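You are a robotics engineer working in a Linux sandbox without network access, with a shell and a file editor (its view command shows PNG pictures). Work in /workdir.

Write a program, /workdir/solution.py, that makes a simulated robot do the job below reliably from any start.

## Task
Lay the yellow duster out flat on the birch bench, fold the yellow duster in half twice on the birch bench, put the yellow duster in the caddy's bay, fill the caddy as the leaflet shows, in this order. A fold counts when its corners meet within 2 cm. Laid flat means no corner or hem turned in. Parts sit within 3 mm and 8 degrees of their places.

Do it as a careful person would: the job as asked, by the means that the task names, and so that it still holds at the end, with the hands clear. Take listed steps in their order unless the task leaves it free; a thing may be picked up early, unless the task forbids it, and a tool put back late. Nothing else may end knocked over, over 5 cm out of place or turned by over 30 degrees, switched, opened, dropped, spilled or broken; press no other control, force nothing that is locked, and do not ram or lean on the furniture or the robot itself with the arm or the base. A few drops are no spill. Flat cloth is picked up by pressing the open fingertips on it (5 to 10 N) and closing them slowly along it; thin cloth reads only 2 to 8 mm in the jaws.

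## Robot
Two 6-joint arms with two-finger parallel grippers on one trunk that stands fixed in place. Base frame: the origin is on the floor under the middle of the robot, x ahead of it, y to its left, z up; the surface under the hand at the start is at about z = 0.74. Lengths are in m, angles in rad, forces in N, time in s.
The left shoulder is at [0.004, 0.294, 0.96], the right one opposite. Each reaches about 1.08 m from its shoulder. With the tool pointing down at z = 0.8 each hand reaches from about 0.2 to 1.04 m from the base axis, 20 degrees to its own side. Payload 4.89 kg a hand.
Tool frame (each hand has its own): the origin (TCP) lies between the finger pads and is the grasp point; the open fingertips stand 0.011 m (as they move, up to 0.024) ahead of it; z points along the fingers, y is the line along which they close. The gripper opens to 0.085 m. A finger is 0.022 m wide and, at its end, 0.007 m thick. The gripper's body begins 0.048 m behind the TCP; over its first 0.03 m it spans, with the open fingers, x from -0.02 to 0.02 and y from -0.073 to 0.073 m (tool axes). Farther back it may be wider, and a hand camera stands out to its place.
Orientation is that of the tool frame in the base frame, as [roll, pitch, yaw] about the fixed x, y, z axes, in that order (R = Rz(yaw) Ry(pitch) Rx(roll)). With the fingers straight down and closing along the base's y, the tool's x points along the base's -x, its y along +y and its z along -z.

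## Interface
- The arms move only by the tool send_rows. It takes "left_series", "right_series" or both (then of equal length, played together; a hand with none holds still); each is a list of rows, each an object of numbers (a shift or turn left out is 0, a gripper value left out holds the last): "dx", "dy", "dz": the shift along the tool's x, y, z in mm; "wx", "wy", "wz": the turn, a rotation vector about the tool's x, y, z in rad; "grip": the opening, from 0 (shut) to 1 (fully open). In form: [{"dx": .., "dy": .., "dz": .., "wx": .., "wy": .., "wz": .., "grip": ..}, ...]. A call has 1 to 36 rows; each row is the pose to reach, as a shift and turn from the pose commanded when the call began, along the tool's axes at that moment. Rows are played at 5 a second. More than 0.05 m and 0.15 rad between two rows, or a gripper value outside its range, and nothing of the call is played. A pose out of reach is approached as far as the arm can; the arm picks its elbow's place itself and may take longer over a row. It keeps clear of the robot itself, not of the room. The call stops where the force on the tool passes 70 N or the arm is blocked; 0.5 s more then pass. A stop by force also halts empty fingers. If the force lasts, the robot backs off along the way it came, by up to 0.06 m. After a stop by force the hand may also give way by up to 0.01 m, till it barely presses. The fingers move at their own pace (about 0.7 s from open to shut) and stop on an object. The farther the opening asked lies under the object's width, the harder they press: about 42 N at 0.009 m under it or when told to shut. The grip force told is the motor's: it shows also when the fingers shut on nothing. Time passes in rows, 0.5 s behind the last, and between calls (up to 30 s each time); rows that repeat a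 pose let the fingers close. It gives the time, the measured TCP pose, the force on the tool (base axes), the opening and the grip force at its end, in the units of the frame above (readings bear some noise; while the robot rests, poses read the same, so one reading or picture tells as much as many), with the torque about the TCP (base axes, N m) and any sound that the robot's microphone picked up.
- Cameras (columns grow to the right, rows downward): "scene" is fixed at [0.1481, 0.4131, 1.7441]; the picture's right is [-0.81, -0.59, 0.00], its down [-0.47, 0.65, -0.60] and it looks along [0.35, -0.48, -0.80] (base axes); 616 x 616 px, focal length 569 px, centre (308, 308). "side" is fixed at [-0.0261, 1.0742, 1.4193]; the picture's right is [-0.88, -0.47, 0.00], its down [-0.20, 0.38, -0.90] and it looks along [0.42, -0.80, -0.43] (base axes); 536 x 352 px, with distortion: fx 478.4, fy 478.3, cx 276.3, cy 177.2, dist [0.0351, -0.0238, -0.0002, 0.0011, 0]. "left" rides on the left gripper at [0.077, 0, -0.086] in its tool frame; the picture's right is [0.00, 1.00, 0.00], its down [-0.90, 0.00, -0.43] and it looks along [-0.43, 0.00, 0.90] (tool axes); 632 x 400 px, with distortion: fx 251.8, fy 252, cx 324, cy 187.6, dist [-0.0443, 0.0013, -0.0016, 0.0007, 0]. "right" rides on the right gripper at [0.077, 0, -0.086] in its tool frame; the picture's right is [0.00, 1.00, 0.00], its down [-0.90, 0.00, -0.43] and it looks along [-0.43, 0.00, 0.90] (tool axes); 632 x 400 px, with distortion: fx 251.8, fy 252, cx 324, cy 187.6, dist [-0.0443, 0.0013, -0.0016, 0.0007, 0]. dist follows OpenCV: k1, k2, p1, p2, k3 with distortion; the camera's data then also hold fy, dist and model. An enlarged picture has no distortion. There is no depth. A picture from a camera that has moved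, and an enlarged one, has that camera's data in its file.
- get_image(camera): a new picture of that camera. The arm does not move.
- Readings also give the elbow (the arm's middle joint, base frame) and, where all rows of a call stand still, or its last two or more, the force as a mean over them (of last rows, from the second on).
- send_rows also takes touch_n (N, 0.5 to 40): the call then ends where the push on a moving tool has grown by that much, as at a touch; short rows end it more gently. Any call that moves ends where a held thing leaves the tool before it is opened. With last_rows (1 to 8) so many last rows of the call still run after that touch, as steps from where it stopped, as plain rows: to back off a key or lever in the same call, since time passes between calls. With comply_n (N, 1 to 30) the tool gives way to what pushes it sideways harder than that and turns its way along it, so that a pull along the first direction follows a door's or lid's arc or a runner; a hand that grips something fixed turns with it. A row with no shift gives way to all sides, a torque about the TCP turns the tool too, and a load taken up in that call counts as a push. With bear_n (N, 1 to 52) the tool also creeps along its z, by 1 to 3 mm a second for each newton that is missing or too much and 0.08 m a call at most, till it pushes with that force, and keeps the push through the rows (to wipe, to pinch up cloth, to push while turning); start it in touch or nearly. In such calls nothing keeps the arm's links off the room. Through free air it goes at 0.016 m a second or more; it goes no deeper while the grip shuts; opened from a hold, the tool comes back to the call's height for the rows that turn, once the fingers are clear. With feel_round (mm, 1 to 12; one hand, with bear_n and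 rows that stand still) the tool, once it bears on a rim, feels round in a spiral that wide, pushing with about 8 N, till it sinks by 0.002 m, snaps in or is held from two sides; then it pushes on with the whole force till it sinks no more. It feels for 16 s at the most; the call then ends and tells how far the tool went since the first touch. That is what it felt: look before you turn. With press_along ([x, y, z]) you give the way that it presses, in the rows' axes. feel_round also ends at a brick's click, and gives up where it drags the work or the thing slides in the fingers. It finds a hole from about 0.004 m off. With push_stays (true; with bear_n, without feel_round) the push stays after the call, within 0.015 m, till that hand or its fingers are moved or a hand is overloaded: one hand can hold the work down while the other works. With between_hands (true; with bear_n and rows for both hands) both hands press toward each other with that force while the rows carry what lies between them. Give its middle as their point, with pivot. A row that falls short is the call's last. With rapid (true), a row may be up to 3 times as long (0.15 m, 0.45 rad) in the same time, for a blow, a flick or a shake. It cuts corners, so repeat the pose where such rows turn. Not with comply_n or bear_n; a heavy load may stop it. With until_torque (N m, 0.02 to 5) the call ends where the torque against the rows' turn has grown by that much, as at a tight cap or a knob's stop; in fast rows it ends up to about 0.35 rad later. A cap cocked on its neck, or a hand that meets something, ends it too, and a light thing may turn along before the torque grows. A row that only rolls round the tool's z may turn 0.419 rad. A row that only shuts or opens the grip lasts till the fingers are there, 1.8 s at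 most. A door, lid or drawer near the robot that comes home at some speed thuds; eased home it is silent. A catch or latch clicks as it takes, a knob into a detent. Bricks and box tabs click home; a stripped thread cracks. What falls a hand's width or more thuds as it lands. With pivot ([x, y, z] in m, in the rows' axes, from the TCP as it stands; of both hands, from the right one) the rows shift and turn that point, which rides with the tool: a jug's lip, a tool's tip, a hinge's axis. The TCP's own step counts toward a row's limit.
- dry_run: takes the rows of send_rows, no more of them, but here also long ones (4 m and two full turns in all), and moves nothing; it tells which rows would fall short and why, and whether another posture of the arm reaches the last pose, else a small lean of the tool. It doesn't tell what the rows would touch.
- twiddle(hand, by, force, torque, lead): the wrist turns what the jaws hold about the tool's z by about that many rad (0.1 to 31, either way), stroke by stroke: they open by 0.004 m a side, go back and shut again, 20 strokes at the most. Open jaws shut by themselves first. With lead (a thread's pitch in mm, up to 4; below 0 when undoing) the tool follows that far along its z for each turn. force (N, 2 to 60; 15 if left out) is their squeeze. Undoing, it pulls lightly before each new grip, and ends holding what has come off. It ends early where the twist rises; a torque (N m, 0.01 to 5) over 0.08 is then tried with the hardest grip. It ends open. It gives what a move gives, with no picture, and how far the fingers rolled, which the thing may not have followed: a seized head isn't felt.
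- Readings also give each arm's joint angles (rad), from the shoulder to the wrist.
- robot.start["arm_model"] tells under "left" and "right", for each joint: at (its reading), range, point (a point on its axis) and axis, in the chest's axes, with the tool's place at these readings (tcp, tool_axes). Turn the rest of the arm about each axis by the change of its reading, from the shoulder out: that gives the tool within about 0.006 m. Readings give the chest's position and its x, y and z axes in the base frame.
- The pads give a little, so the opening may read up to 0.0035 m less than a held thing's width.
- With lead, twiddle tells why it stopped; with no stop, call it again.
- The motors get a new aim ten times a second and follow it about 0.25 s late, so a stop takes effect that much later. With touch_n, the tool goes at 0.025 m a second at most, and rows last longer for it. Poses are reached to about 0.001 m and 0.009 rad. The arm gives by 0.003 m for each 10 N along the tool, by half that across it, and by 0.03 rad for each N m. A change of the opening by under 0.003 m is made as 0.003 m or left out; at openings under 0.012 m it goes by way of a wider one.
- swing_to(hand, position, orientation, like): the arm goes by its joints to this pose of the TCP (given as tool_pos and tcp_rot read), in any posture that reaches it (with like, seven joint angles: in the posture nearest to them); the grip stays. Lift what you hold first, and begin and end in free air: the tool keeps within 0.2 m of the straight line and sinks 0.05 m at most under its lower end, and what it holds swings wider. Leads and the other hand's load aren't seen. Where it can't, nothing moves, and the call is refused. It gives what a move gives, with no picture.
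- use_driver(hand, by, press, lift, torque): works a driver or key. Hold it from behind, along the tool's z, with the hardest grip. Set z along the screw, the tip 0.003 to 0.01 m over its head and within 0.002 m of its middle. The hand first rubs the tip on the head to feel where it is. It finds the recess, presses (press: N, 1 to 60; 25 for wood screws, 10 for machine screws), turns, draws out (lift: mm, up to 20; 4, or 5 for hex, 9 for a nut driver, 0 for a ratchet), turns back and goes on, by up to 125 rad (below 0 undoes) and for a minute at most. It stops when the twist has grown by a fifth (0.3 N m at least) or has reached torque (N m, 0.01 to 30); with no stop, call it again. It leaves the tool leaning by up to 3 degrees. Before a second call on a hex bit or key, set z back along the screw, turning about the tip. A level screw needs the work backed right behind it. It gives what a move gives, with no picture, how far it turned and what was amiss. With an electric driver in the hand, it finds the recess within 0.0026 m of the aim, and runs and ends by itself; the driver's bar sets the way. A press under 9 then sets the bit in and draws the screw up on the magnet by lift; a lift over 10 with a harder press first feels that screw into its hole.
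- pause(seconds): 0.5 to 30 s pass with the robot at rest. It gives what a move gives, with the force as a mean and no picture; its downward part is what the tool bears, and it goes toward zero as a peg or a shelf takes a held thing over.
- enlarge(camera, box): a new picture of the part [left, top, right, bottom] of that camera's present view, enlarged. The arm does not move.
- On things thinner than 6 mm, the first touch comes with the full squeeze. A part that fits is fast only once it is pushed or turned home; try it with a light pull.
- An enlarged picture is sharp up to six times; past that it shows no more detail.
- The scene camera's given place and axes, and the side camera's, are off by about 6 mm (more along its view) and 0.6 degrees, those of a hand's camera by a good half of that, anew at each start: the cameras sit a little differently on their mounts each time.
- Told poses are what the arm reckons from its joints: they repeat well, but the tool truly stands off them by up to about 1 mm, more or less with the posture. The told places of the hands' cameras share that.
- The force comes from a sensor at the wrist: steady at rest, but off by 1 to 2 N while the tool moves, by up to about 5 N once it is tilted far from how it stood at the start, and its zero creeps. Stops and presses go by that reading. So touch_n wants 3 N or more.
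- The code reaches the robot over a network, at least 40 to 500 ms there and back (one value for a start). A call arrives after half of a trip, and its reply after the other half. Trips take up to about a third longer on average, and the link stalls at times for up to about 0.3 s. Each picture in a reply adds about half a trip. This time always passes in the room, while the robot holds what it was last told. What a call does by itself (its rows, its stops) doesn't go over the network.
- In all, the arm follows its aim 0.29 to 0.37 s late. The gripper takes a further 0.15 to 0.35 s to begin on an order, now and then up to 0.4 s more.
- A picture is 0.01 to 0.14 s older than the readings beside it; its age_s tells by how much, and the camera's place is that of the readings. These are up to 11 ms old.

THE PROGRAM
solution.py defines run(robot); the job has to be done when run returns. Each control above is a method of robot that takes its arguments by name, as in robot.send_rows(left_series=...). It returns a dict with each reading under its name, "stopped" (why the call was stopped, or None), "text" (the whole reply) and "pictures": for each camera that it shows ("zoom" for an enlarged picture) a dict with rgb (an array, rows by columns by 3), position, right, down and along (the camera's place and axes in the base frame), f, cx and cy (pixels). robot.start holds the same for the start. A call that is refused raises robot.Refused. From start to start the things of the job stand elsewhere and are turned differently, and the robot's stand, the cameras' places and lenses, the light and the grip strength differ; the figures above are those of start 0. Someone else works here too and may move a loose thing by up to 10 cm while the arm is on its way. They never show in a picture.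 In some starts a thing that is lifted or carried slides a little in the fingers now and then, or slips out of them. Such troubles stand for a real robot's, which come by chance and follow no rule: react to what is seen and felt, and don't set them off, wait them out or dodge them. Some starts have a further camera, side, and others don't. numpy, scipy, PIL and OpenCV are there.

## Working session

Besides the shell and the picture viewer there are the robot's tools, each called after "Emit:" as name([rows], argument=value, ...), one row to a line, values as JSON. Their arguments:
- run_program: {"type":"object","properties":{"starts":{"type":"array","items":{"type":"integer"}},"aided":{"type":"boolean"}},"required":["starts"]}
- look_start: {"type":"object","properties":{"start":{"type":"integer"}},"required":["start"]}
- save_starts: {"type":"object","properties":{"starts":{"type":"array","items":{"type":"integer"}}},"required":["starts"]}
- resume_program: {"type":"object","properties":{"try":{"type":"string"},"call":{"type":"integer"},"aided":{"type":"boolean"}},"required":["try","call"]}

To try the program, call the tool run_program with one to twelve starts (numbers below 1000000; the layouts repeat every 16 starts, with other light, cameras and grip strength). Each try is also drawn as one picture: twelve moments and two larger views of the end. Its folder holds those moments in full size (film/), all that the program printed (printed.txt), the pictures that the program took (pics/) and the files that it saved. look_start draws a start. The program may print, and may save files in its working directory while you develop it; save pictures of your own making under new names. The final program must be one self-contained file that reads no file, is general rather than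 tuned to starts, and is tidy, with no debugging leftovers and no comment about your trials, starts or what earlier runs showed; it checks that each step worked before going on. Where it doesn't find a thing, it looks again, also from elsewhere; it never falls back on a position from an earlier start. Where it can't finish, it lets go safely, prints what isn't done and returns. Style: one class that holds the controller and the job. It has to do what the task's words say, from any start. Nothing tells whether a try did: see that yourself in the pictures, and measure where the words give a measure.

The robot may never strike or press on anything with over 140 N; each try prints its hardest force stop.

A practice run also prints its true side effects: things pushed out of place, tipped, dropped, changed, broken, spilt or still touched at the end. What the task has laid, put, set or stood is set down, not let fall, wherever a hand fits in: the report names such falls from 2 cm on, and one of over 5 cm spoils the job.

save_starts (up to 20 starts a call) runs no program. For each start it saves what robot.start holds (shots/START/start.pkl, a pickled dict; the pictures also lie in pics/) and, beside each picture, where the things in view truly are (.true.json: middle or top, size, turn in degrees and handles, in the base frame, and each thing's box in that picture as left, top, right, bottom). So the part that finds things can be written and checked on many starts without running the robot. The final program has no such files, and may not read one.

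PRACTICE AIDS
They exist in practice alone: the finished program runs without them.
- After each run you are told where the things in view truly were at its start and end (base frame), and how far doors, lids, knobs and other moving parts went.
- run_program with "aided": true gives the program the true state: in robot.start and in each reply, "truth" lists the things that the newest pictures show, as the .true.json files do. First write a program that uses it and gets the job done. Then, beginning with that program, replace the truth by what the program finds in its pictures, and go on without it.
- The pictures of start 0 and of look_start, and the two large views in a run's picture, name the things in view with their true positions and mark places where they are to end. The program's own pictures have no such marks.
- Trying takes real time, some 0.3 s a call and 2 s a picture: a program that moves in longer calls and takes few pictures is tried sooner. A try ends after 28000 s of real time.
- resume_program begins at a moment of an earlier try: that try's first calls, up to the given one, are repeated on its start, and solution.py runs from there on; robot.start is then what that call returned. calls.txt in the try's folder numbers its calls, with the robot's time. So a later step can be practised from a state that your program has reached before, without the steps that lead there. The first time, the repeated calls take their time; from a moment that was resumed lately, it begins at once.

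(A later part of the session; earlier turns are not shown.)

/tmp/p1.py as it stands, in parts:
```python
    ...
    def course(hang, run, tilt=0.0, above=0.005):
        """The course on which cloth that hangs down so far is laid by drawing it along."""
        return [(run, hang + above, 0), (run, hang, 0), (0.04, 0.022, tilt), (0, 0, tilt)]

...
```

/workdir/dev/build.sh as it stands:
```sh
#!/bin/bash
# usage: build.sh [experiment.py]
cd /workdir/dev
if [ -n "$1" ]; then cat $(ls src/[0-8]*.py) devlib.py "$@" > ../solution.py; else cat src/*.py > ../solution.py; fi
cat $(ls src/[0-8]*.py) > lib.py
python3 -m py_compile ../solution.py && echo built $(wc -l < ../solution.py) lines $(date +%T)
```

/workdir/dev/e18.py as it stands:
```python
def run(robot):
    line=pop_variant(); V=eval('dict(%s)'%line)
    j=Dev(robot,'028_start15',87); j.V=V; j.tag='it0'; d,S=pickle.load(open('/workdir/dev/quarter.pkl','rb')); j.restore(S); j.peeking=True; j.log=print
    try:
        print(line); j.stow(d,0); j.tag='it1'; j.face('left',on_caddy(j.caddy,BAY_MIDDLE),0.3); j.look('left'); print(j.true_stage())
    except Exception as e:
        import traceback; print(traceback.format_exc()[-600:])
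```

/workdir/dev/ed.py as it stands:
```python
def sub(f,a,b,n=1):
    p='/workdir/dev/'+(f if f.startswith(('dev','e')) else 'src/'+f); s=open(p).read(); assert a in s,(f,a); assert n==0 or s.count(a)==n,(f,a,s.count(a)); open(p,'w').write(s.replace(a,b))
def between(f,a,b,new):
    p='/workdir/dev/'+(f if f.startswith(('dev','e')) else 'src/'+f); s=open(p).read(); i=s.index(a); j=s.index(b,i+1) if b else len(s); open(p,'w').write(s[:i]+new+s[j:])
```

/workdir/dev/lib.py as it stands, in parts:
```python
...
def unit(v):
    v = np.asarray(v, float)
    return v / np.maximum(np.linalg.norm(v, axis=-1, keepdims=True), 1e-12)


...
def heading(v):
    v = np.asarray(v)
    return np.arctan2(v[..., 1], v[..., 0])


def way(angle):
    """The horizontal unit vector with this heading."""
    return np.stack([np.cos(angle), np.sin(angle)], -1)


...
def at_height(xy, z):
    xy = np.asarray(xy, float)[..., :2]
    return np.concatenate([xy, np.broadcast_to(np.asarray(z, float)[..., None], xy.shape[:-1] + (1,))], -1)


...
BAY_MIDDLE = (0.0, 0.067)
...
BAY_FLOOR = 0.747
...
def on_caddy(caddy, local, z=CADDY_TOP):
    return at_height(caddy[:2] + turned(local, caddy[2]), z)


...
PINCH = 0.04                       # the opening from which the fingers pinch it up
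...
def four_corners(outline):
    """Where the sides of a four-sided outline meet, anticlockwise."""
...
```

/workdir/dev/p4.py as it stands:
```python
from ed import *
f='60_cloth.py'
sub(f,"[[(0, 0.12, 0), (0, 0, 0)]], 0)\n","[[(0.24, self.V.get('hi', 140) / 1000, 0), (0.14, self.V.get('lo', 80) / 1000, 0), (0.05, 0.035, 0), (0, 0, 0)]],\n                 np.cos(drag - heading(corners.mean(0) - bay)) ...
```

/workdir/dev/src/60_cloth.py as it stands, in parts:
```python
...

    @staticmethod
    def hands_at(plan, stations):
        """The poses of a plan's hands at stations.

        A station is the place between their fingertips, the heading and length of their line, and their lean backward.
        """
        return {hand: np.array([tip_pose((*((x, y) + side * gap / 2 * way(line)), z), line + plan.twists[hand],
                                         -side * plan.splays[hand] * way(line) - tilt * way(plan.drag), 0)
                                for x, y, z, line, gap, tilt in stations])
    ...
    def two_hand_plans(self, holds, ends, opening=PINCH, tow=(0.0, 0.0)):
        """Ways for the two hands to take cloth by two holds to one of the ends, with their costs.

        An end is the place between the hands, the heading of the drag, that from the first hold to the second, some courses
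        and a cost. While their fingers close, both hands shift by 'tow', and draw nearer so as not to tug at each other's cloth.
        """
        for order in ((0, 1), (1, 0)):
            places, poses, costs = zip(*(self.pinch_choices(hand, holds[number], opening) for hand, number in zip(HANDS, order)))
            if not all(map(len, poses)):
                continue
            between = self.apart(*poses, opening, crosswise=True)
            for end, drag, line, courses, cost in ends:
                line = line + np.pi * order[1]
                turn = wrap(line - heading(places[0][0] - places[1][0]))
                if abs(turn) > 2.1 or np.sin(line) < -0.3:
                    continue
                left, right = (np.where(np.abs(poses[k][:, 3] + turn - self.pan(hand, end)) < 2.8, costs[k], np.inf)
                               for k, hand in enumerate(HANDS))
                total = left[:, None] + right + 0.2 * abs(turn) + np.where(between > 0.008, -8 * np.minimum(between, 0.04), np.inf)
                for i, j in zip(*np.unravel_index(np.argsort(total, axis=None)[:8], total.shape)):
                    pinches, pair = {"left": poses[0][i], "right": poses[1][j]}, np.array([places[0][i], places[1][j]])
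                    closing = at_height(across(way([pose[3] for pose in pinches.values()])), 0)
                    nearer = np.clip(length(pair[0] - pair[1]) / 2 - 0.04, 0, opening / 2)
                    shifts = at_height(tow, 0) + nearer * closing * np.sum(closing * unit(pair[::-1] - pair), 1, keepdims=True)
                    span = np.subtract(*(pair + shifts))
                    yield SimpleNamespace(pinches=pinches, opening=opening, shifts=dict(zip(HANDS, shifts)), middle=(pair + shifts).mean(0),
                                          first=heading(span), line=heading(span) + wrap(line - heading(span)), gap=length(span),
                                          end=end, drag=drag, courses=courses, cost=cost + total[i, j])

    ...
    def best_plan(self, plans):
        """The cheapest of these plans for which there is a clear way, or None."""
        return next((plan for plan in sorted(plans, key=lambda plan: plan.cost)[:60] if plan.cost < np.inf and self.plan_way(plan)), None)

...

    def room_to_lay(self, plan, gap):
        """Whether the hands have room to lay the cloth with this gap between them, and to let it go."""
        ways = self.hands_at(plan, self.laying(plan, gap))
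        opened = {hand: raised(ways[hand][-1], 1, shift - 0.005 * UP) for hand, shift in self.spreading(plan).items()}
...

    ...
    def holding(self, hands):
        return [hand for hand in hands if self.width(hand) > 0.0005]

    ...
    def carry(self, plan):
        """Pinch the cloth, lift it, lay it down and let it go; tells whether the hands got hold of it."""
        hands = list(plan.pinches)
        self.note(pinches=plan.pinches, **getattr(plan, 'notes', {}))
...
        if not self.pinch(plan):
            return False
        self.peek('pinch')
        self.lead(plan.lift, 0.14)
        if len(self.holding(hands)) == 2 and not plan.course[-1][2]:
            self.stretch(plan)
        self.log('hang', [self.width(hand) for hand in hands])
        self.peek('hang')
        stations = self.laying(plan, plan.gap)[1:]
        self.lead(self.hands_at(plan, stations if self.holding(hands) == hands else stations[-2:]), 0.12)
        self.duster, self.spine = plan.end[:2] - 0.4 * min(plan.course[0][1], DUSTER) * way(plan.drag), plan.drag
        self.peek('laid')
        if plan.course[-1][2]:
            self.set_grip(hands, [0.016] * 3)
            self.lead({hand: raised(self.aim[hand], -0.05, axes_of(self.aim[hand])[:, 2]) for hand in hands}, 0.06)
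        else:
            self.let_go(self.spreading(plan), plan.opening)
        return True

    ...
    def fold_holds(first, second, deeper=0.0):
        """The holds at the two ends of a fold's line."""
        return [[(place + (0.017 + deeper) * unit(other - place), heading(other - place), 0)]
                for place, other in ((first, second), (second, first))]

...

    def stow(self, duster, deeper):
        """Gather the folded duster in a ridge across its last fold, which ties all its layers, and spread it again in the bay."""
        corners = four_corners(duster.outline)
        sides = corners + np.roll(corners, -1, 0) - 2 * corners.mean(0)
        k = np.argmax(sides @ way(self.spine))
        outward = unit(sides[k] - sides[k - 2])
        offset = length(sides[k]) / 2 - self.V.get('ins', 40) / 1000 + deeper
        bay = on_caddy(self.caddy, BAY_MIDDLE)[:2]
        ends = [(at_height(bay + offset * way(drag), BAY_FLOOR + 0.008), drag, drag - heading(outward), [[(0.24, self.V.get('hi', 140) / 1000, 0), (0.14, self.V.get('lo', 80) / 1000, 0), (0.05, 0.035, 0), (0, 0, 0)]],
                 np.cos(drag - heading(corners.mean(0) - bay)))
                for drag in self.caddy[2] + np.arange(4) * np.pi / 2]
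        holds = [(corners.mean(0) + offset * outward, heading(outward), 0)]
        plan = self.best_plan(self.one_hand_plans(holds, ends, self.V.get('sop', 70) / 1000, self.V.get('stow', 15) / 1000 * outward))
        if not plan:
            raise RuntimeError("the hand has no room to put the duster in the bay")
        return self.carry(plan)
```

View /workdir/v/a.png

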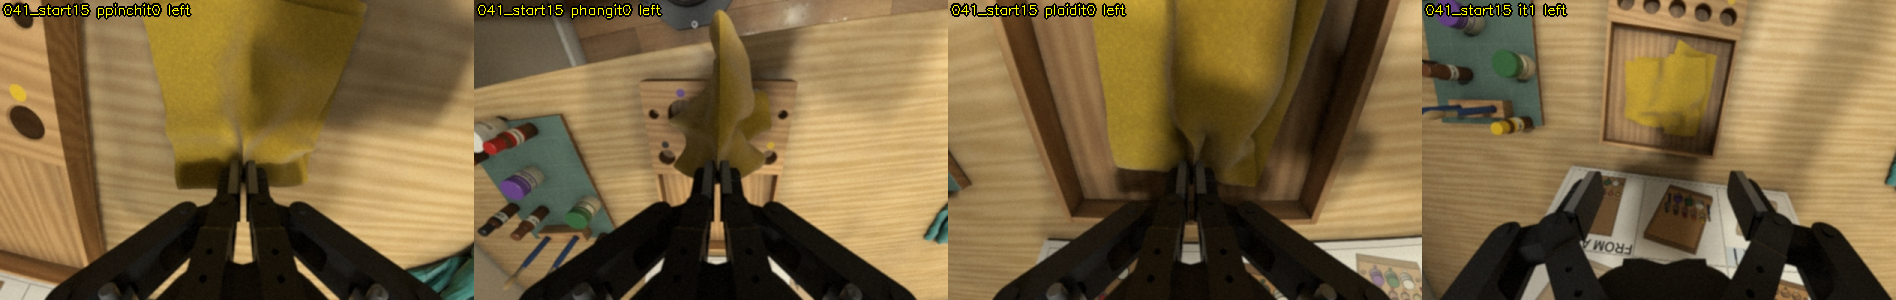

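```bash
cd /workdir/dev; cat > p5.py <<'E'
from ed import *
f='60_cloth.py'
between(f,'    def stow(self',None,'''    def stow(self, duster, deeper):
        """Gather the folded duster in a ridge across its last fold, which ties all its layers, and spread it again in the bay."""
        corners = four_corners(duster.outline)
        middles = (corners + np.roll(corners, 1, 0)) / 2
        k = np.argmax(middles @ way(self.spine))
        first, second = middles[k - 2], middles[k]
        bay = at_height(on_caddy(self.caddy, BAY_MIDDLE), BAY_FLOOR + 0.008)
        ends = [(bay, drag, drag, [[(0.12, 0.065, 0), (0.015, 0.055, 0), (0, 0, 0)]], 0.3 * np.cos(drag - heading(first - bay[:2])))
                for drag in self.caddy[2] + np.arange(4) * np.pi / 2]
        holds = self.fold_holds(second, first, deeper + self.V.get('ins', 6) / 1000)
        plan = self.best_plan(self.two_hand_plans(holds, ends, self.V.get('sop', 75) / 1000, self.V.get('stow', 20) / 1000 * unit(second - first)))
        if not plan:
            raise RuntimeError("the hands have no room to put the duster in the bay")
        return self.carry(plan)
''')
between(f,'    @staticmethod\n    def spreading','    def room_to_lay','''    @staticmethod
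    def spreading(plan):
        """How the hands shift while their fingers open on the cloth: if these open along their line, the inner ones draw it taut."""
        sides = (1, -1) if len(plan.pinches) == 2 else (0,)
        return {hand: (plan.opening / 2 + 0.008) * abs(np.sin(plan.twists[hand])) * at_height(side * way(plan.line), np.sin(plan.splays[hand]))
                for hand, side in zip(plan.pinches, sides)}

''')
sub(f,"if len(self.holding(hands)) == 2 and not plan.course[-1][2]:","if len(self.holding(hands)) == 2 and plan.opening == PINCH and not plan.course[-1][2]:")
sub(f,"if abs(turn) > 2.1 or np.sin(line) < -0.3:","if abs(turn) > 2.1 or np.sin(line) < -0.4:")
E
python p5.py; grep -n "line" src/60_cloth.py | sed -n 1,14p | cut -c1-170;  ./build.sh e18.py; (python t12.py 0 1 2 3 4 5 6 7 > /tmp/a.txt &  python t12.py 8 9 10 11 12 13 14 15 > /tmp/b.txt; wait); cat /tmp/a.txt /tmp/b.txt | cut -d'|' -f1,5
```

```text
8:        A station is the place between their fingertips, the heading and length of their line, and their lean backward.
10:        return {hand: np.array([tip_pose((*((x, y) + side * gap / 2 * way(line)), z), line + plan.twists[hand],
11:                                         -side * plan.splays[hand] * way(line) - tilt * way(plan.drag), 0)
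12:                                for x, y, z, line, gap, tilt in stations])
18:        return [(*(plan.end[:2] - back * way(plan.drag)), plan.end[2] + up, plan.line, gap, tilt) for back, up, tilt in plan.course]
41:            for end, drag, line, courses, cost in ends:
42:                line = line + np.pi * order[1]
43:                turn = wrap(line - heading(places[0][0] - places[1][0]))
44:                if abs(turn) > 2.1 or np.sin(line) < -0.4:
56:                                          first=heading(span), line=heading(span) + wrap(line - heading(span)), gap=length(span),
65:                                          line=wrap(turn), gap=0, end=end, drag=drag, courses=courses,
74:        """How the hands shift while their fingers open on the cloth: if these open along their line, the inner ones draw it taut."""
76:        return {hand: (plan.opening / 2 + 0.008) * abs(np.sin(plan.twists[hand])) * at_height(side * way(plan.line), np.sin(plan.splays[hand]))
91:            over = np.linspace(lifted, lay[0], 2 + int(abs(plan.line - plan.first) / 0.35))
built 1827 lines 23:47:52
0 [ 0.28  -0.585] lane [0.16 0.98] | k0 c0.6 e0.24 s[0.25, 0.25] t0 drag 4.0 tilt 0.0
1 [ 0.38  -0.585] lane [0.16 0.86] | k0 c0.5 e0.28 s[0, 0.5] t0 drag -1.6 tilt 0.0
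2 [ 0.28  -0.585] lane [0.16 0.92] | k0 c0.4 e0.26 s[0.5, 0] t0 drag 3.3 tilt 0.0
3 [ 0.38  -0.585] lane [0.16 0.86] | k0 c0.5 e0.26 s[0.5, 0] t0 drag 3.1 tilt 0.0
4 [ 0.38  -0.635] lane [0.16 0.94] | k0 c0.6 e0.27 s[0.25, 0.25] t0 drag -1.5 tilt 0.0
5 [ 0.38  -0.585] lane [0.16 0.91] | k0 c0.6 e0.29 s[0.25, 0.25] t0 drag -1.6 tilt 0.0
6 [ 0.28  -0.585] lane [0.16 0.93] | k0 c0.5 e0.27 s[0.5, 0] t0 drag 3.0 tilt 0.0
7 [ 0.33  -0.585] lane [0.16 0.88] | k0 c0.3 e0.15 s[0, 0.5] t0 drag 3.1 tilt 0.0
8 [ 0.33  -0.685] lane [0.16 0.96] | k0 c0.6 e0.22 s[0.25, 0.25] t0 drag -1.5 tilt 0.0
9 [ 0.38  -0.585] lane [0.16 0.87] | k0 c0.6 e0.25 s[0.25, 0.25] t0 drag -1.5 tilt 0.0
10 [ 0.28  -0.635] lane [0.16 0.96] | k0 c0.3 e0.14 s[0, 0.5] t0 drag -3.2 tilt 0.0
11 [ 0.28  -0.585] lane [0.16 0.9 ] | k0 c0.6 e0.27 s[0.25, 0.25] t0 drag -1.6 tilt 0.0
12 [ 0.38  -0.635] lane [0.16 0.93] | k0 c0.6 e0.25 s[0.25, 0.25] t0 drag -1.5 tilt 0.0
13 [ 0.33  -0.635] lane [0.16 1.  ] | k0 c0.6 e0.24 s[0.25, 0.25] t0 drag 4.1 tilt 0.0
14 [ 0.38  -0.635] lane [0.16 0.87] | k0 c0.5 e0.29 s[0, 0.5] t0 drag -1.6 tilt 0.0
15 [ 0.33  -0.585] lane [0.16 0.94] | k0 c0.6 e0.27 s[0.25, 0.25] t0 drag -1.7 tilt 0.0
```

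```bash
cd /workdir/dev; ls -la src; wc -l src/*; cat build.sh; cat queue.txt; cat ed.py
```

```text
total 136
drwxr-xr-x 2 agent agent  4096 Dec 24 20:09 .
drwxr-xr-x 6 agent agent  4096 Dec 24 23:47 ..
-rw-r--r-- 1 agent agent   862 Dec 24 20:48 00_head.py
-rw-r--r-- 1 agent agent  6098 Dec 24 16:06 10_geom.py
-rw-r--r-- 1 agent agent  3382 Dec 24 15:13 20_cam.py
-rw-r--r-- 1 agent agent  4441 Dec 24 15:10 25_paint.py
-rw-r--r-- 1 agent agent  3506 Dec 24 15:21 27_room.py
-rw-r--r-- 1 agent agent  5473 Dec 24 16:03 30_caddy.py
-rw-r--r-- 1 agent agent  4725 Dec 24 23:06 35_duster.py
-rw-r--r-- 1 agent agent  9933 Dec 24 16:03 40_parts.py
-rw-r--r-- 1 agent agent  8221 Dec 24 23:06 50_ctl.py
-rw-r--r-- 1 agent agent 11998 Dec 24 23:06 55_room.py
-rw-r--r-- 1 agent agent 22013 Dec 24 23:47 60_cloth.py
-rw-r--r-- 1 agent agent 16879 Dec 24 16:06 70_fill.py
-rw-r--r-- 1 agent agent    44 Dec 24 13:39 90_run.py
   23 src/00_head.py
  154 src/10_geom.py
   65 src/20_cam.py
   92 src/25_paint.py
   65 src/27_room.py
  108 src/30_caddy.py
   82 src/35_duster.py
  165 src/40_parts.py
  153 src/50_ctl.py
  199 src/55_room.py
  328 src/60_cloth.py
  278 src/70_fill.py
    4 src/90_run.py
 1716 total
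#!/bin/bash
# usage: build.sh [experiment.py]
cd /workdir/dev
if [ -n "$1" ]; then cat $(ls src/[0-8]*.py) devlib.py "$@" > ../solution.py; else cat src/*.py > ../solution.py; fi
cat $(ls src/[0-8]*.py) > lib.py
python3 -m py_compile ../solution.py && echo built $(wc -l < ../solution.py) lines $(date +%T)
sop=50,stow=0,ins=30
def sub(f,a,b,n=1):
    p='/workdir/dev/'+(f if f.startswith(('dev','e')) else 'src/'+f); s=open(p).read(); assert a in s,(f,a); assert n==0 or s.count(a)==n,(f,a,s.count(a)); open(p,'w').write(s.replace(a,b))
def between(f,a,b,new):
    p='/workdir/dev/'+(f if f.startswith(('dev','e')) else 'src/'+f); s=open(p).read(); i=s.index(a); j=s.index(b,i+1) if b else len(s); open(p,'w').write(s[:i]+new+s[j:])
```

```bash
cd /workdir/dev; cat src/60_cloth.py
```

```text
    # ------------------------------------------------------------ carrying cloth

    @staticmethod
    def hands_at(plan, stations):
        """The poses of a plan's hands at stations.

        A station is the place between their fingertips, the heading and length of their line, and their lean backward.
        """
        return {hand: np.array([tip_pose((*((x, y) + side * gap / 2 * way(line)), z), line + plan.twists[hand],
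                                         -side * plan.splays[hand] * way(line) - tilt * way(plan.drag), 0)
                                for x, y, z, line, gap, tilt in stations])
                for hand, side in zip(HANDS, (1, -1)) if hand in plan.pinches}

    @staticmethod
    def laying(plan, gap):
        """The stations of a plan's course, each given by how far it is before and above the end, and by its lean."""
        return [(*(plan.end[:2] - back * way(plan.drag)), plan.end[2] + up, plan.line, gap, tilt) for back, up, tilt in plan.course]

    def pinch_choices(self, hand, holds, opening):
        """Places, poses and costs of the ways in which a hand can pinch at one of these holds (place, yaw, cost)."""
        choices = [(at_height(place, BAY_FLOOR if self.in_bay(place) else BENCH), yaw + turn, cost + abs(lean), lean)
                   for place, yaw, cost in holds for turn in (0, np.pi) for lean in (0, -0.25, 0.25, -0.45, 0.45, -0.6, 0.6, -0.75, 0.75)]
        poses = self.unwound(hand, [tip_pose(place + at_height(0.006 * np.sign(lean) * way(yaw), 0.005 + 0.011 * abs(np.sin(lean))),
                                             yaw, lean * way(yaw), opening) for place, yaw, _, lean in choices])
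        clear = np.minimum(self.clearance(hand, poses, opening), self.clearance(hand, raised(poses, 0.06), opening)) > 0.004
        return (np.array([choice[0] for choice in choices])[clear], poses[clear],
                np.array([choice[2] for choice in choices])[clear])

    def two_hand_plans(self, holds, ends, opening=PINCH, tow=(0.0, 0.0)):
        """Ways for the two hands to take cloth by two holds to one of the ends, with their costs.

        An end is the place between the hands, the heading of the drag, that from the first hold to the second, some courses
        and a cost. While their fingers close, both hands shift by 'tow', and draw nearer so as not to tug at each other's cloth.
        """
        for order in ((0, 1), (1, 0)):
            places, poses, costs = zip(*(self.pinch_choices(hand, holds[number], opening) for hand, number in zip(HANDS, order)))
            if not all(map(len, poses)):
                continue
            between = self.apart(*poses, opening, crosswise=True)
            for end, drag, line, courses, cost in ends:
                line = line + np.pi * order[1]
                turn = wrap(line - heading(places[0][0] - places[1][0]))
                if abs(turn) > 2.1 or np.sin(line) < -0.4:
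                    continue
                left, right = (np.where(np.abs(poses[k][:, 3] + turn - self.pan(hand, end)) < 2.8, costs[k], np.inf)
                               for k, hand in enumerate(HANDS))
                total = left[:, None] + right + 0.2 * abs(turn) + np.where(between > 0.008, -8 * np.minimum(between, 0.04), np.inf)
                for i, j in zip(*np.unravel_index(np.argsort(total, axis=None)[:8], total.shape)):
                    pinches, pair = {"left": poses[0][i], "right": poses[1][j]}, np.array([places[0][i], places[1][j]])
                    closing = at_height(across(way([pose[3] for pose in pinches.values()])), 0)
                    nearer = np.clip(length(pair[0] - pair[1]) / 2 - 0.04, 0, opening / 2)
                    shifts = at_height(tow, 0) + nearer * closing * np.sum(closing * unit(pair[::-1] - pair), 1, keepdims=True)
                    span = np.subtract(*(pair + shifts))
                    yield SimpleNamespace(pinches=pinches, opening=opening, shifts=dict(zip(HANDS, shifts)), middle=(pair + shifts).mean(0),
                                          first=heading(span), line=heading(span) + wrap(line - heading(span)), gap=length(span),
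                                          end=end, drag=drag, courses=courses, cost=cost + total[i, j])

    def one_hand_plans(self, holds, ends, opening=PINCH, tow=(0.0, 0.0)):
        """Ways for the left hand to take cloth by a hold to one of the ends, whose heading here is the cloth's turn."""
        for place, pose, cost in zip(*self.pinch_choices("left", holds, opening)):
            for end, drag, turn, courses, more in ends:
                if abs(pose[3] + wrap(turn) - self.pan("left", end)) < 2.8:
                    yield SimpleNamespace(pinches={"left": pose}, opening=opening, shifts={"left": at_height(tow, 0)}, middle=place, first=0,
                                          line=wrap(turn), gap=0, end=end, drag=drag, courses=courses,
                                          cost=cost + more + 0.2 * abs(wrap(turn)) + 0.1 * abs(pose[3]))

    def best_plan(self, plans):
        """The cheapest of these plans for which there is a clear way, or None."""
        return next((plan for plan in sorted(plans, key=lambda plan: plan.cost)[:60] if plan.cost < np.inf and self.plan_way(plan)), None)

    @staticmethod
    def spreading(plan):
        """How the hands shift while their fingers open on the cloth: if these open along their line, the inner ones draw it taut."""
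        sides = (1, -1) if len(plan.pinches) == 2 else (0,)
        return {hand: (plan.opening / 2 + 0.008) * abs(np.sin(plan.twists[hand])) * at_height(side * way(plan.line), np.sin(plan.splays[hand]))
                for hand, side in zip(plan.pinches, sides)}

    def room_to_lay(self, plan, gap):
        """Whether the hands have room to lay the cloth with this gap between them, and to let it go."""
        ways = self.hands_at(plan, self.laying(plan, gap))
        opened = {hand: raised(ways[hand][-1], 1, shift - 0.005 * UP) for hand, shift in self.spreading(plan).items()}
        return self.leeway(ways, 0.02).min() > 0.006 and (plan.course[-1][2] or self.leeway(opened, plan.opening + 0.01).min() > 0.004)

    def plan_way(self, plan):
        """Complete a plan with a course, and the hands' way from the pinches to that; tells whether one is clear."""
        plan.twists = {hand: pose[3] - plan.first for hand, pose in plan.pinches.items()}
        for plan.course in plan.courses:
            lay = self.laying(plan, plan.gap)
            lifted = np.array([*plan.middle[:2], min(lay[0][2], BENCH + 0.2), plan.first, plan.gap, 0])
            over = np.linspace(lifted, lay[0], 2 + int(abs(plan.line - plan.first) / 0.35))
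            free = {hand: [] for hand in plan.pinches}
            for splay in (0, 0.25, 0.5, 0.7) if plan.gap else (0,):
                plan.splays = dict.fromkeys(HANDS, splay)
                for hand, poses in self.hands_at(plan, lay).items():
                    free[hand] += [splay] * int(self.clearance(hand, poses, 0.02).min() > 0.006)
            for splays in sorted(itertools.product(*free.values()), key=sum):
                plan.splays = dict(zip(free, splays))
                for stops in (over, over[1:]) if self.room_to_lay(plan, plan.gap) else ():
                    ways = {hand: np.vstack([raised(plan.pinches[hand], 1, plan.shifts[hand] + 0.03 * UP), poses])
                            for hand, poses in self.hands_at(plan, [*stops, *lay[1:]]).items()}
                    rows = self.rows_through(ways, 0.24, {hand: poses[0] for hand, poses in ways.items()})
                    if self.leeway(rows, 0.012).min() > 0.004 and self.within_reach(plan, ways):
                        plan.lift = {hand: poses[:1 + len(stops)] for hand, poses in ways.items()}
                        return True
        return False

    def within_reach(self, plan, ways):
        """Whether the robot, too, finds that the hands can get to a plan's pinches and go these ways from there."""
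        try:
            legs = self.legs_to({hand: raised(pose, 0.05) for hand, pose in plan.pinches.items()}, plan.opening)
        except RuntimeError:
            return False
        rows = {hand: np.vstack([*(leg[hand] for leg in legs), plan.pinches[hand], ways[hand]]) for hand in ways}
        text = self.robot.dry_run(**self.series(rows))["text"]
        if "fall short" in text: self.log('DRY', text[:200])
        return "fall short" not in text

    def lead(self, goals, speed, **options):
        if stopped := self.move(goals, speed, **options):
            raise RuntimeError(f"the arms were stopped: {stopped}")

    def stroke(self, shifts, openings, force, wait=3):
        """Press the fingertips on the cloth, and shift the hands while the fingers go from one opening to another."""
        progress = np.array([0] * wait + [*np.linspace(0, 1, max(round(np.ptp(openings) / 0.005) + 1, 9)), 1, 1])
        rows = {hand: [raised(self.aim[hand], share, shift) for share in [0, *progress[:-1]]]
                for hand, shift in shifts.items()}
        return self.play(rows, np.interp(progress, (0, 1), openings), bear_n=force)

    def holding(self, hands):
        return [hand for hand in hands if self.width(hand) > 0.0005]

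    def pinch(self, plan):
        """Press the open fingertips on the cloth, close them along it and lift it a little; tells whether all hands hold some.

        A pinch that stays wide has caught a bridge of cloth, which is apt to slip; it is made anew.
        """
        hands = list(plan.pinches)
        self.travel({hand: raised(pose, 0.05) for hand, pose in plan.pinches.items()}, plan.opening)
        for slide, force in ((0, 7), (0.004, 9), (-0.003, 6)):
            self.lead({hand: raised(plan.pinches[hand], -slide, unit(plan.shifts[hand])) for hand in hands}, 0.08)
            self.stroke({hand: plan.shifts[hand] for hand in hands}, (plan.opening, 0), force, 6)
            low, first = dict(self.aim), [self.width(hand) for hand in hands]
            self.lead({hand: [raised(low[hand], 0.012), *[raised(low[hand], 0.025)] * 2] for hand in hands}, 0.03)
            self.log('pinched', first, [self.width(hand) for hand in hands], None, hands)
            hands = [hand for hand in hands if not 0.0012 < self.width(hand) < (0.016 if slide < 0 or plan.opening > PINCH or plan.course[-1][2] else 0.0065)]
            if not hands:
                return True
            hands = list(plan.pinches) if slide < 0 or plan.course[-1][2] else hands
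            self.lead({hand: raised(self.aim[hand], -0.023) for hand in hands}, 0.06)
            self.let_go({hand: -plan.shifts[hand] for hand in hands}, plan.opening, 0.07 if slide < 0 else 0.01)
        return False

    def let_go(self, shifts, opening, rise=0.07):
        """Spread the cloth that was pinched from this opening flat under the fingertips, and lift the hands off it."""
        self.stroke(shifts, (0, opening + 0.01), 6)
        self.lead({hand: raised(self.aim[hand], rise) for hand in shifts}, 0.1)

    def tips(self, hand):
        return self.aim[hand][:3] + tip_reach(self.opening[hand]) * axes_of(self.aim[hand])[:, 2]

    def stretch(self, plan):
        """Draw the hanging cloth taut between the hands."""
        gaps = [gap for gap in np.arange(plan.gap, min(plan.gap + 0.25, 1.3 * DUSTER), 0.01) if self.room_to_lay(plan, gap)]
        if len(gaps) > 1:
            self.move(self.hands_at(plan, self.laying(plan, max(gaps))[:1]), 0.012, touch_n=3)
            self.log('stretch', plan.gap, max(gaps), length(self.tips("left") - self.tips("right")), self.force('left'), self.force('right'))
            plan.gap = max(length(self.tips("left") - self.tips("right")) - 0.006, plan.gap)
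            self.move(self.hands_at(plan, self.laying(plan, plan.gap)[:1]), 0.05)

    def carry(self, plan):
        """Pinch the cloth, lift it, lay it down and let it go; tells whether the hands got hold of it."""
        hands = list(plan.pinches)
        self.note(pinches=plan.pinches, **getattr(plan, 'notes', {}))
        self.log('plan', 'cost', plan.cost, 'splay', plan.splays, 'first', plan.first, 'line', plan.line, 'drag', plan.drag, plan.end, 'course', plan.courses.index(plan.course), plan.course[-1][2])
        if not self.pinch(plan):
            return False
        self.peek('pinch')
        self.lead(plan.lift, 0.14)
        if len(self.holding(hands)) == 2 and plan.opening == PINCH and not plan.course[-1][2]:
            self.stretch(plan)
        self.log('hang', [self.width(hand) for hand in hands])
        self.peek('hang')
        stations = self.laying(plan, plan.gap)[1:]
        self.lead(self.hands_at(plan, stations if self.holding(hands) == hands else stations[-2:]), 0.12)
        self.duster, self.spine = plan.end[:2] - 0.4 * min(plan.course[0][1], DUSTER) * way(plan.drag), plan.drag
        self.peek('laid')
        if plan.course[-1][2]:
            self.set_grip(hands, [0.016] * 3)
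            self.lead({hand: raised(self.aim[hand], -0.05, axes_of(self.aim[hand])[:, 2]) for hand in hands}, 0.06)
        else:
            self.let_go(self.spreading(plan), plan.opening)
        return True

    # ------------------------------------------------------------ the duster

    def see_duster(self):
        """Find the duster, look at it from four sides and trace it; the caddy is sighted on the way."""
        for near in (self.duster, *(self.corner + offset for offset in ((0.22, 0.9), (0.22, 0.45), (0.45, 0.9)))):
            self.face("left", at_height(near, BENCH), 0.46)
            grid = plan_grid(near - 0.32, near + 0.32, 0.002)
            cells = grid[largest_patch(ndimage.binary_closing(duster_cover(self.look("left"), grid, BENCH) > 0.4, iterations=2))]
            if len(cells) > 1500:
                break
        else:
            raise RuntimeError("the duster isn't to be seen")
        self.sight_caddy(self.look("left", box_round(on_caddy(self.caddy, DOT_PLACES.mean(0)), (0.15, 0.15, 0))))
        low, high = cells.min(0) - 0.015, cells.max(0) + 0.015
        self.duster = (low + high) / 2
        floor = BAY_FLOOR if self.in_bay(self.duster) else BENCH
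        half = (high - low) / 2
        views = self.look_round("left", at_height(self.duster, floor + 0.01), (*half, 0.01), np.clip(2.7 * half.max(), 0.3, 0.43),
                                0.27 * way(np.radians([0, 90, 180, 270])))
        return trace_duster(views, plan_grid(low - 0.01, high + 0.01, 0.001), floor)

    def in_bay(self, places):
        offsets = turned(places - on_caddy(self.caddy, BAY_MIDDLE)[:2], -self.caddy[2])
        return np.all(np.abs(offsets) < np.add(BAY_HALF, 0.003))

    def lane(self, depth, width):
        """The y of the freest strip of bench of this size along its front edge, rather near the right arm."""
        places = self.corner[1] + np.arange(0.72, 1.12, 0.005)
        strips = places[:, None, None] * (0, 1) + plan_grid((0, -width / 2), (depth + 0.01, width / 2 + 0.001), width / 20).reshape(-1, 2)
        points = at_height(strips + (self.corner[0], 0), BENCH + 0.003)
        gaps = np.min([self.room_gap(points), box_gap(points, at_height(self.caddy, BENCH), self.caddy[2], [*CADDY_HALF, 1])], (0, 2))
        return places[np.argmin(25 * np.maximum(0.045 - gaps, 0) + places)]

    def over_edge(self, hang, width, tilt=0.0):
        """Ends for cloth of this size: it is hung before the bench and drawn up over the edge, which turns its hem out.

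        Each is the hands' last place, their courses, the farthest from the edge first, and a cost.
        """
        ends = []
        for short, aside in itertools.product((0, 0.025, 0.05, 0.08), (0, 0.02)):
            depth = hang + 0.025 - short
            end = (self.corner[0] + depth, self.lane(depth + 0.015, width) + aside, BENCH + 0.006 + 0.01 * tilt)
            courses = [[(depth - 0.06, hang + 0.01, lean), (depth + clear, hang + 0.01, lean), (depth + clear, 0.055, lean),
                        (depth - 0.05, 0.045, max(lean / 2, tilt)), (0.04, 0.022, tilt), (0, 0, tilt)]
                       for clear, lean in ((0.045, 0.4), (0.04, 0.7), (0.025, 0.5), (0.02, 0.2))]
            ends.append((np.array(end), courses, 15 * short + 10 * aside))
        return ends

    @staticmethod
    def holds_at(duster, point, sense, deeper):
        """Ways to pinch the cloth along its outline, just after a point of that (sense 1) or just before it (-1)."""
        holds = []
        for skip, cost in ((0.01, 0), (0.03, 0.8), (0.05, 1.1)):
            first, last = np.take(duster.outline, sorted(point + sense * round(run / STRIDE) for run in (skip, skip + PINCH)), 0, mode="wrap")
            inward = across(unit(last - first))
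            holds += [((first + last) / 2 + (0.012 + deeper + 0.02 * abs(turn)) * inward, heading(inward) + turn, cost + 2 * abs(turn))
                      for turn in (0, -0.4, 0.4)]
        return holds

    def spread(self, duster, deeper):
        """Take the duster by the ends of its best hem and lay it down anew; else pull it to where both hands reach it."""
        for score, first, last in find_hems(duster)[:14]:
            hang = np.hypot(DUSTER - 0.012, 0.7 * max(DUSTER - length(duster.outline[last] - duster.outline[first]), 0))
            holds = self.holds_at(duster, first, 1, deeper), self.holds_at(duster, last, -1, deeper)
            ends = [(end, 0, np.pi / 2, *rest) for end, *rest in self.over_edge(hang, DUSTER + 0.02)]
            plan = self.best_plan(self.two_hand_plans(holds, ends))
            self.log('hem', round(score, 3), duster.outline[[first, last]].round(3).tolist(), plan and plan.cost)
            if plan:
                plan.notes = dict(hem=[(duster.outline[first],), (duster.outline[last],)])
                return self.carry(plan)
        angles, inward = corner_angles(duster.outline)
        end = np.array([self.corner[0] + 0.27, self.lane(0.27, 0.2), BENCH + 0.006])
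        for point in np.argsort(angles + 30 * duster.thickness)[::4]:
            holds = self.holds_at(duster, point, 1, deeper) + self.holds_at(duster, point, -1, deeper)
            plan = self.best_plan(self.one_hand_plans(holds, [(end, 0, np.pi - inward[point], [[(0.18, 0.3, 0), (0.04, 0.022, 0), (0, 0, 0)]], 0)]))
            if plan:
                return self.carry(plan)
        raise RuntimeError("the duster lies where no hand can take it")

    def smooth(self, duster):
        """Press the corners of the open duster flat, and draw its near and its far hem taut."""
        corners = four_corners(duster.outline)
        middle = corners.mean(0)
        for first, second in corners[np.argsort(corners[:, 0])].reshape(2, 2, 2):
            along, inward = unit(second - first), unit(2 * middle - first - second)
            holds = [[(place + 0.012 * inward + side * (0.01 + PINCH / 2) * along, heading(inward), 0)]
                     for place, side in ((first, 1), (second, -1))]
            plans = [plan for plan in self.two_hand_plans(holds, [(middle, 0, heading(along), None, 0)]) if plan.cost < np.inf]
            if plans:
                plan = min(plans, key=lambda plan: plan.cost)
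                self.travel({hand: raised(pose, 0.03) for hand, pose in plan.pinches.items()}, PINCH)
                self.lead(plan.pinches, 0.08)
                self.stroke({hand: -0.016 * unit(shift) for hand, shift in plan.shifts.items()}, (PINCH, PINCH), 6, 5)
                self.lead({hand: raised(self.aim[hand], 0.04) for hand in HANDS}, 0.1)

    @staticmethod
    def fold_holds(first, second, deeper=0.0):
        """The holds at the two ends of a fold's line."""
        return [[(place + (0.017 + deeper) * unit(other - place), heading(other - place), 0)]
                for place, other in ((first, second), (second, first))]

    def fold_plan(self, corners, deeper, folds):
        middles = (corners + np.roll(corners, 1, 0)) / 2
        lines = sorted([middles[::2], middles[1::2]], key=lambda line: length(line[1] - line[0]))[:2 - folds]
        ends = [(end, 0, line, *rest) for end, *rest in self.over_edge(DUSTER / 2 + 0.01, DUSTER / (1 + folds) + 0.02, 0.6)[:4]
                for line in (np.pi / 2, -np.pi / 2)]
        along = unit(np.subtract(*lines[0]))
        gather = (self.V.get('op', 60) / 1000, self.V.get('tow', 25) / 1000 * np.sign(along @ way(self.spine)) * along) if folds else ()
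        plan = self.best_plan(itertools.chain(*(self.two_hand_plans(self.fold_holds(*line, deeper + 0.003 * folds), ends, *gather) for line in lines)))
        if not plan:
            raise RuntimeError("the hands have no room to fold the duster")
        return plan

    def fold(self, duster, deeper, folds):
        """Halve the duster, which has so many folds: pinch it at the ends of the new fold, lift it and lay it down.

        Two layers are towed toward their fold meanwhile, for the lower one follows the fingers only while it slides.
        """
        return self.carry(self.fold_plan(four_corners(duster.outline), deeper, folds))

    def stow(self, duster, deeper):
        """Gather the folded duster in a ridge across its last fold, which ties all its layers, and spread it again in the bay."""
        corners = four_corners(duster.outline)
        middles = (corners + np.roll(corners, 1, 0)) / 2
        k = np.argmax(middles @ way(self.spine))
        first, second = middles[k - 2], middles[k]
        bay = at_height(on_caddy(self.caddy, BAY_MIDDLE), BAY_FLOOR + 0.008)
        ends = [(bay, drag, drag, [[(0.12, 0.065, 0), (0.015, 0.055, 0), (0, 0, 0)]], 0.3 * np.cos(drag - heading(first - bay[:2])))
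                for drag in self.caddy[2] + np.arange(4) * np.pi / 2]
        holds = self.fold_holds(second, first, deeper + self.V.get('ins', 6) / 1000)
        plan = self.best_plan(self.two_hand_plans(holds, ends, self.V.get('sop', 75) / 1000, self.V.get('stow', 20) / 1000 * unit(second - first)))
        if not plan:
            raise RuntimeError("the hands have no room to put the duster in the bay")
        return self.carry(plan)
```

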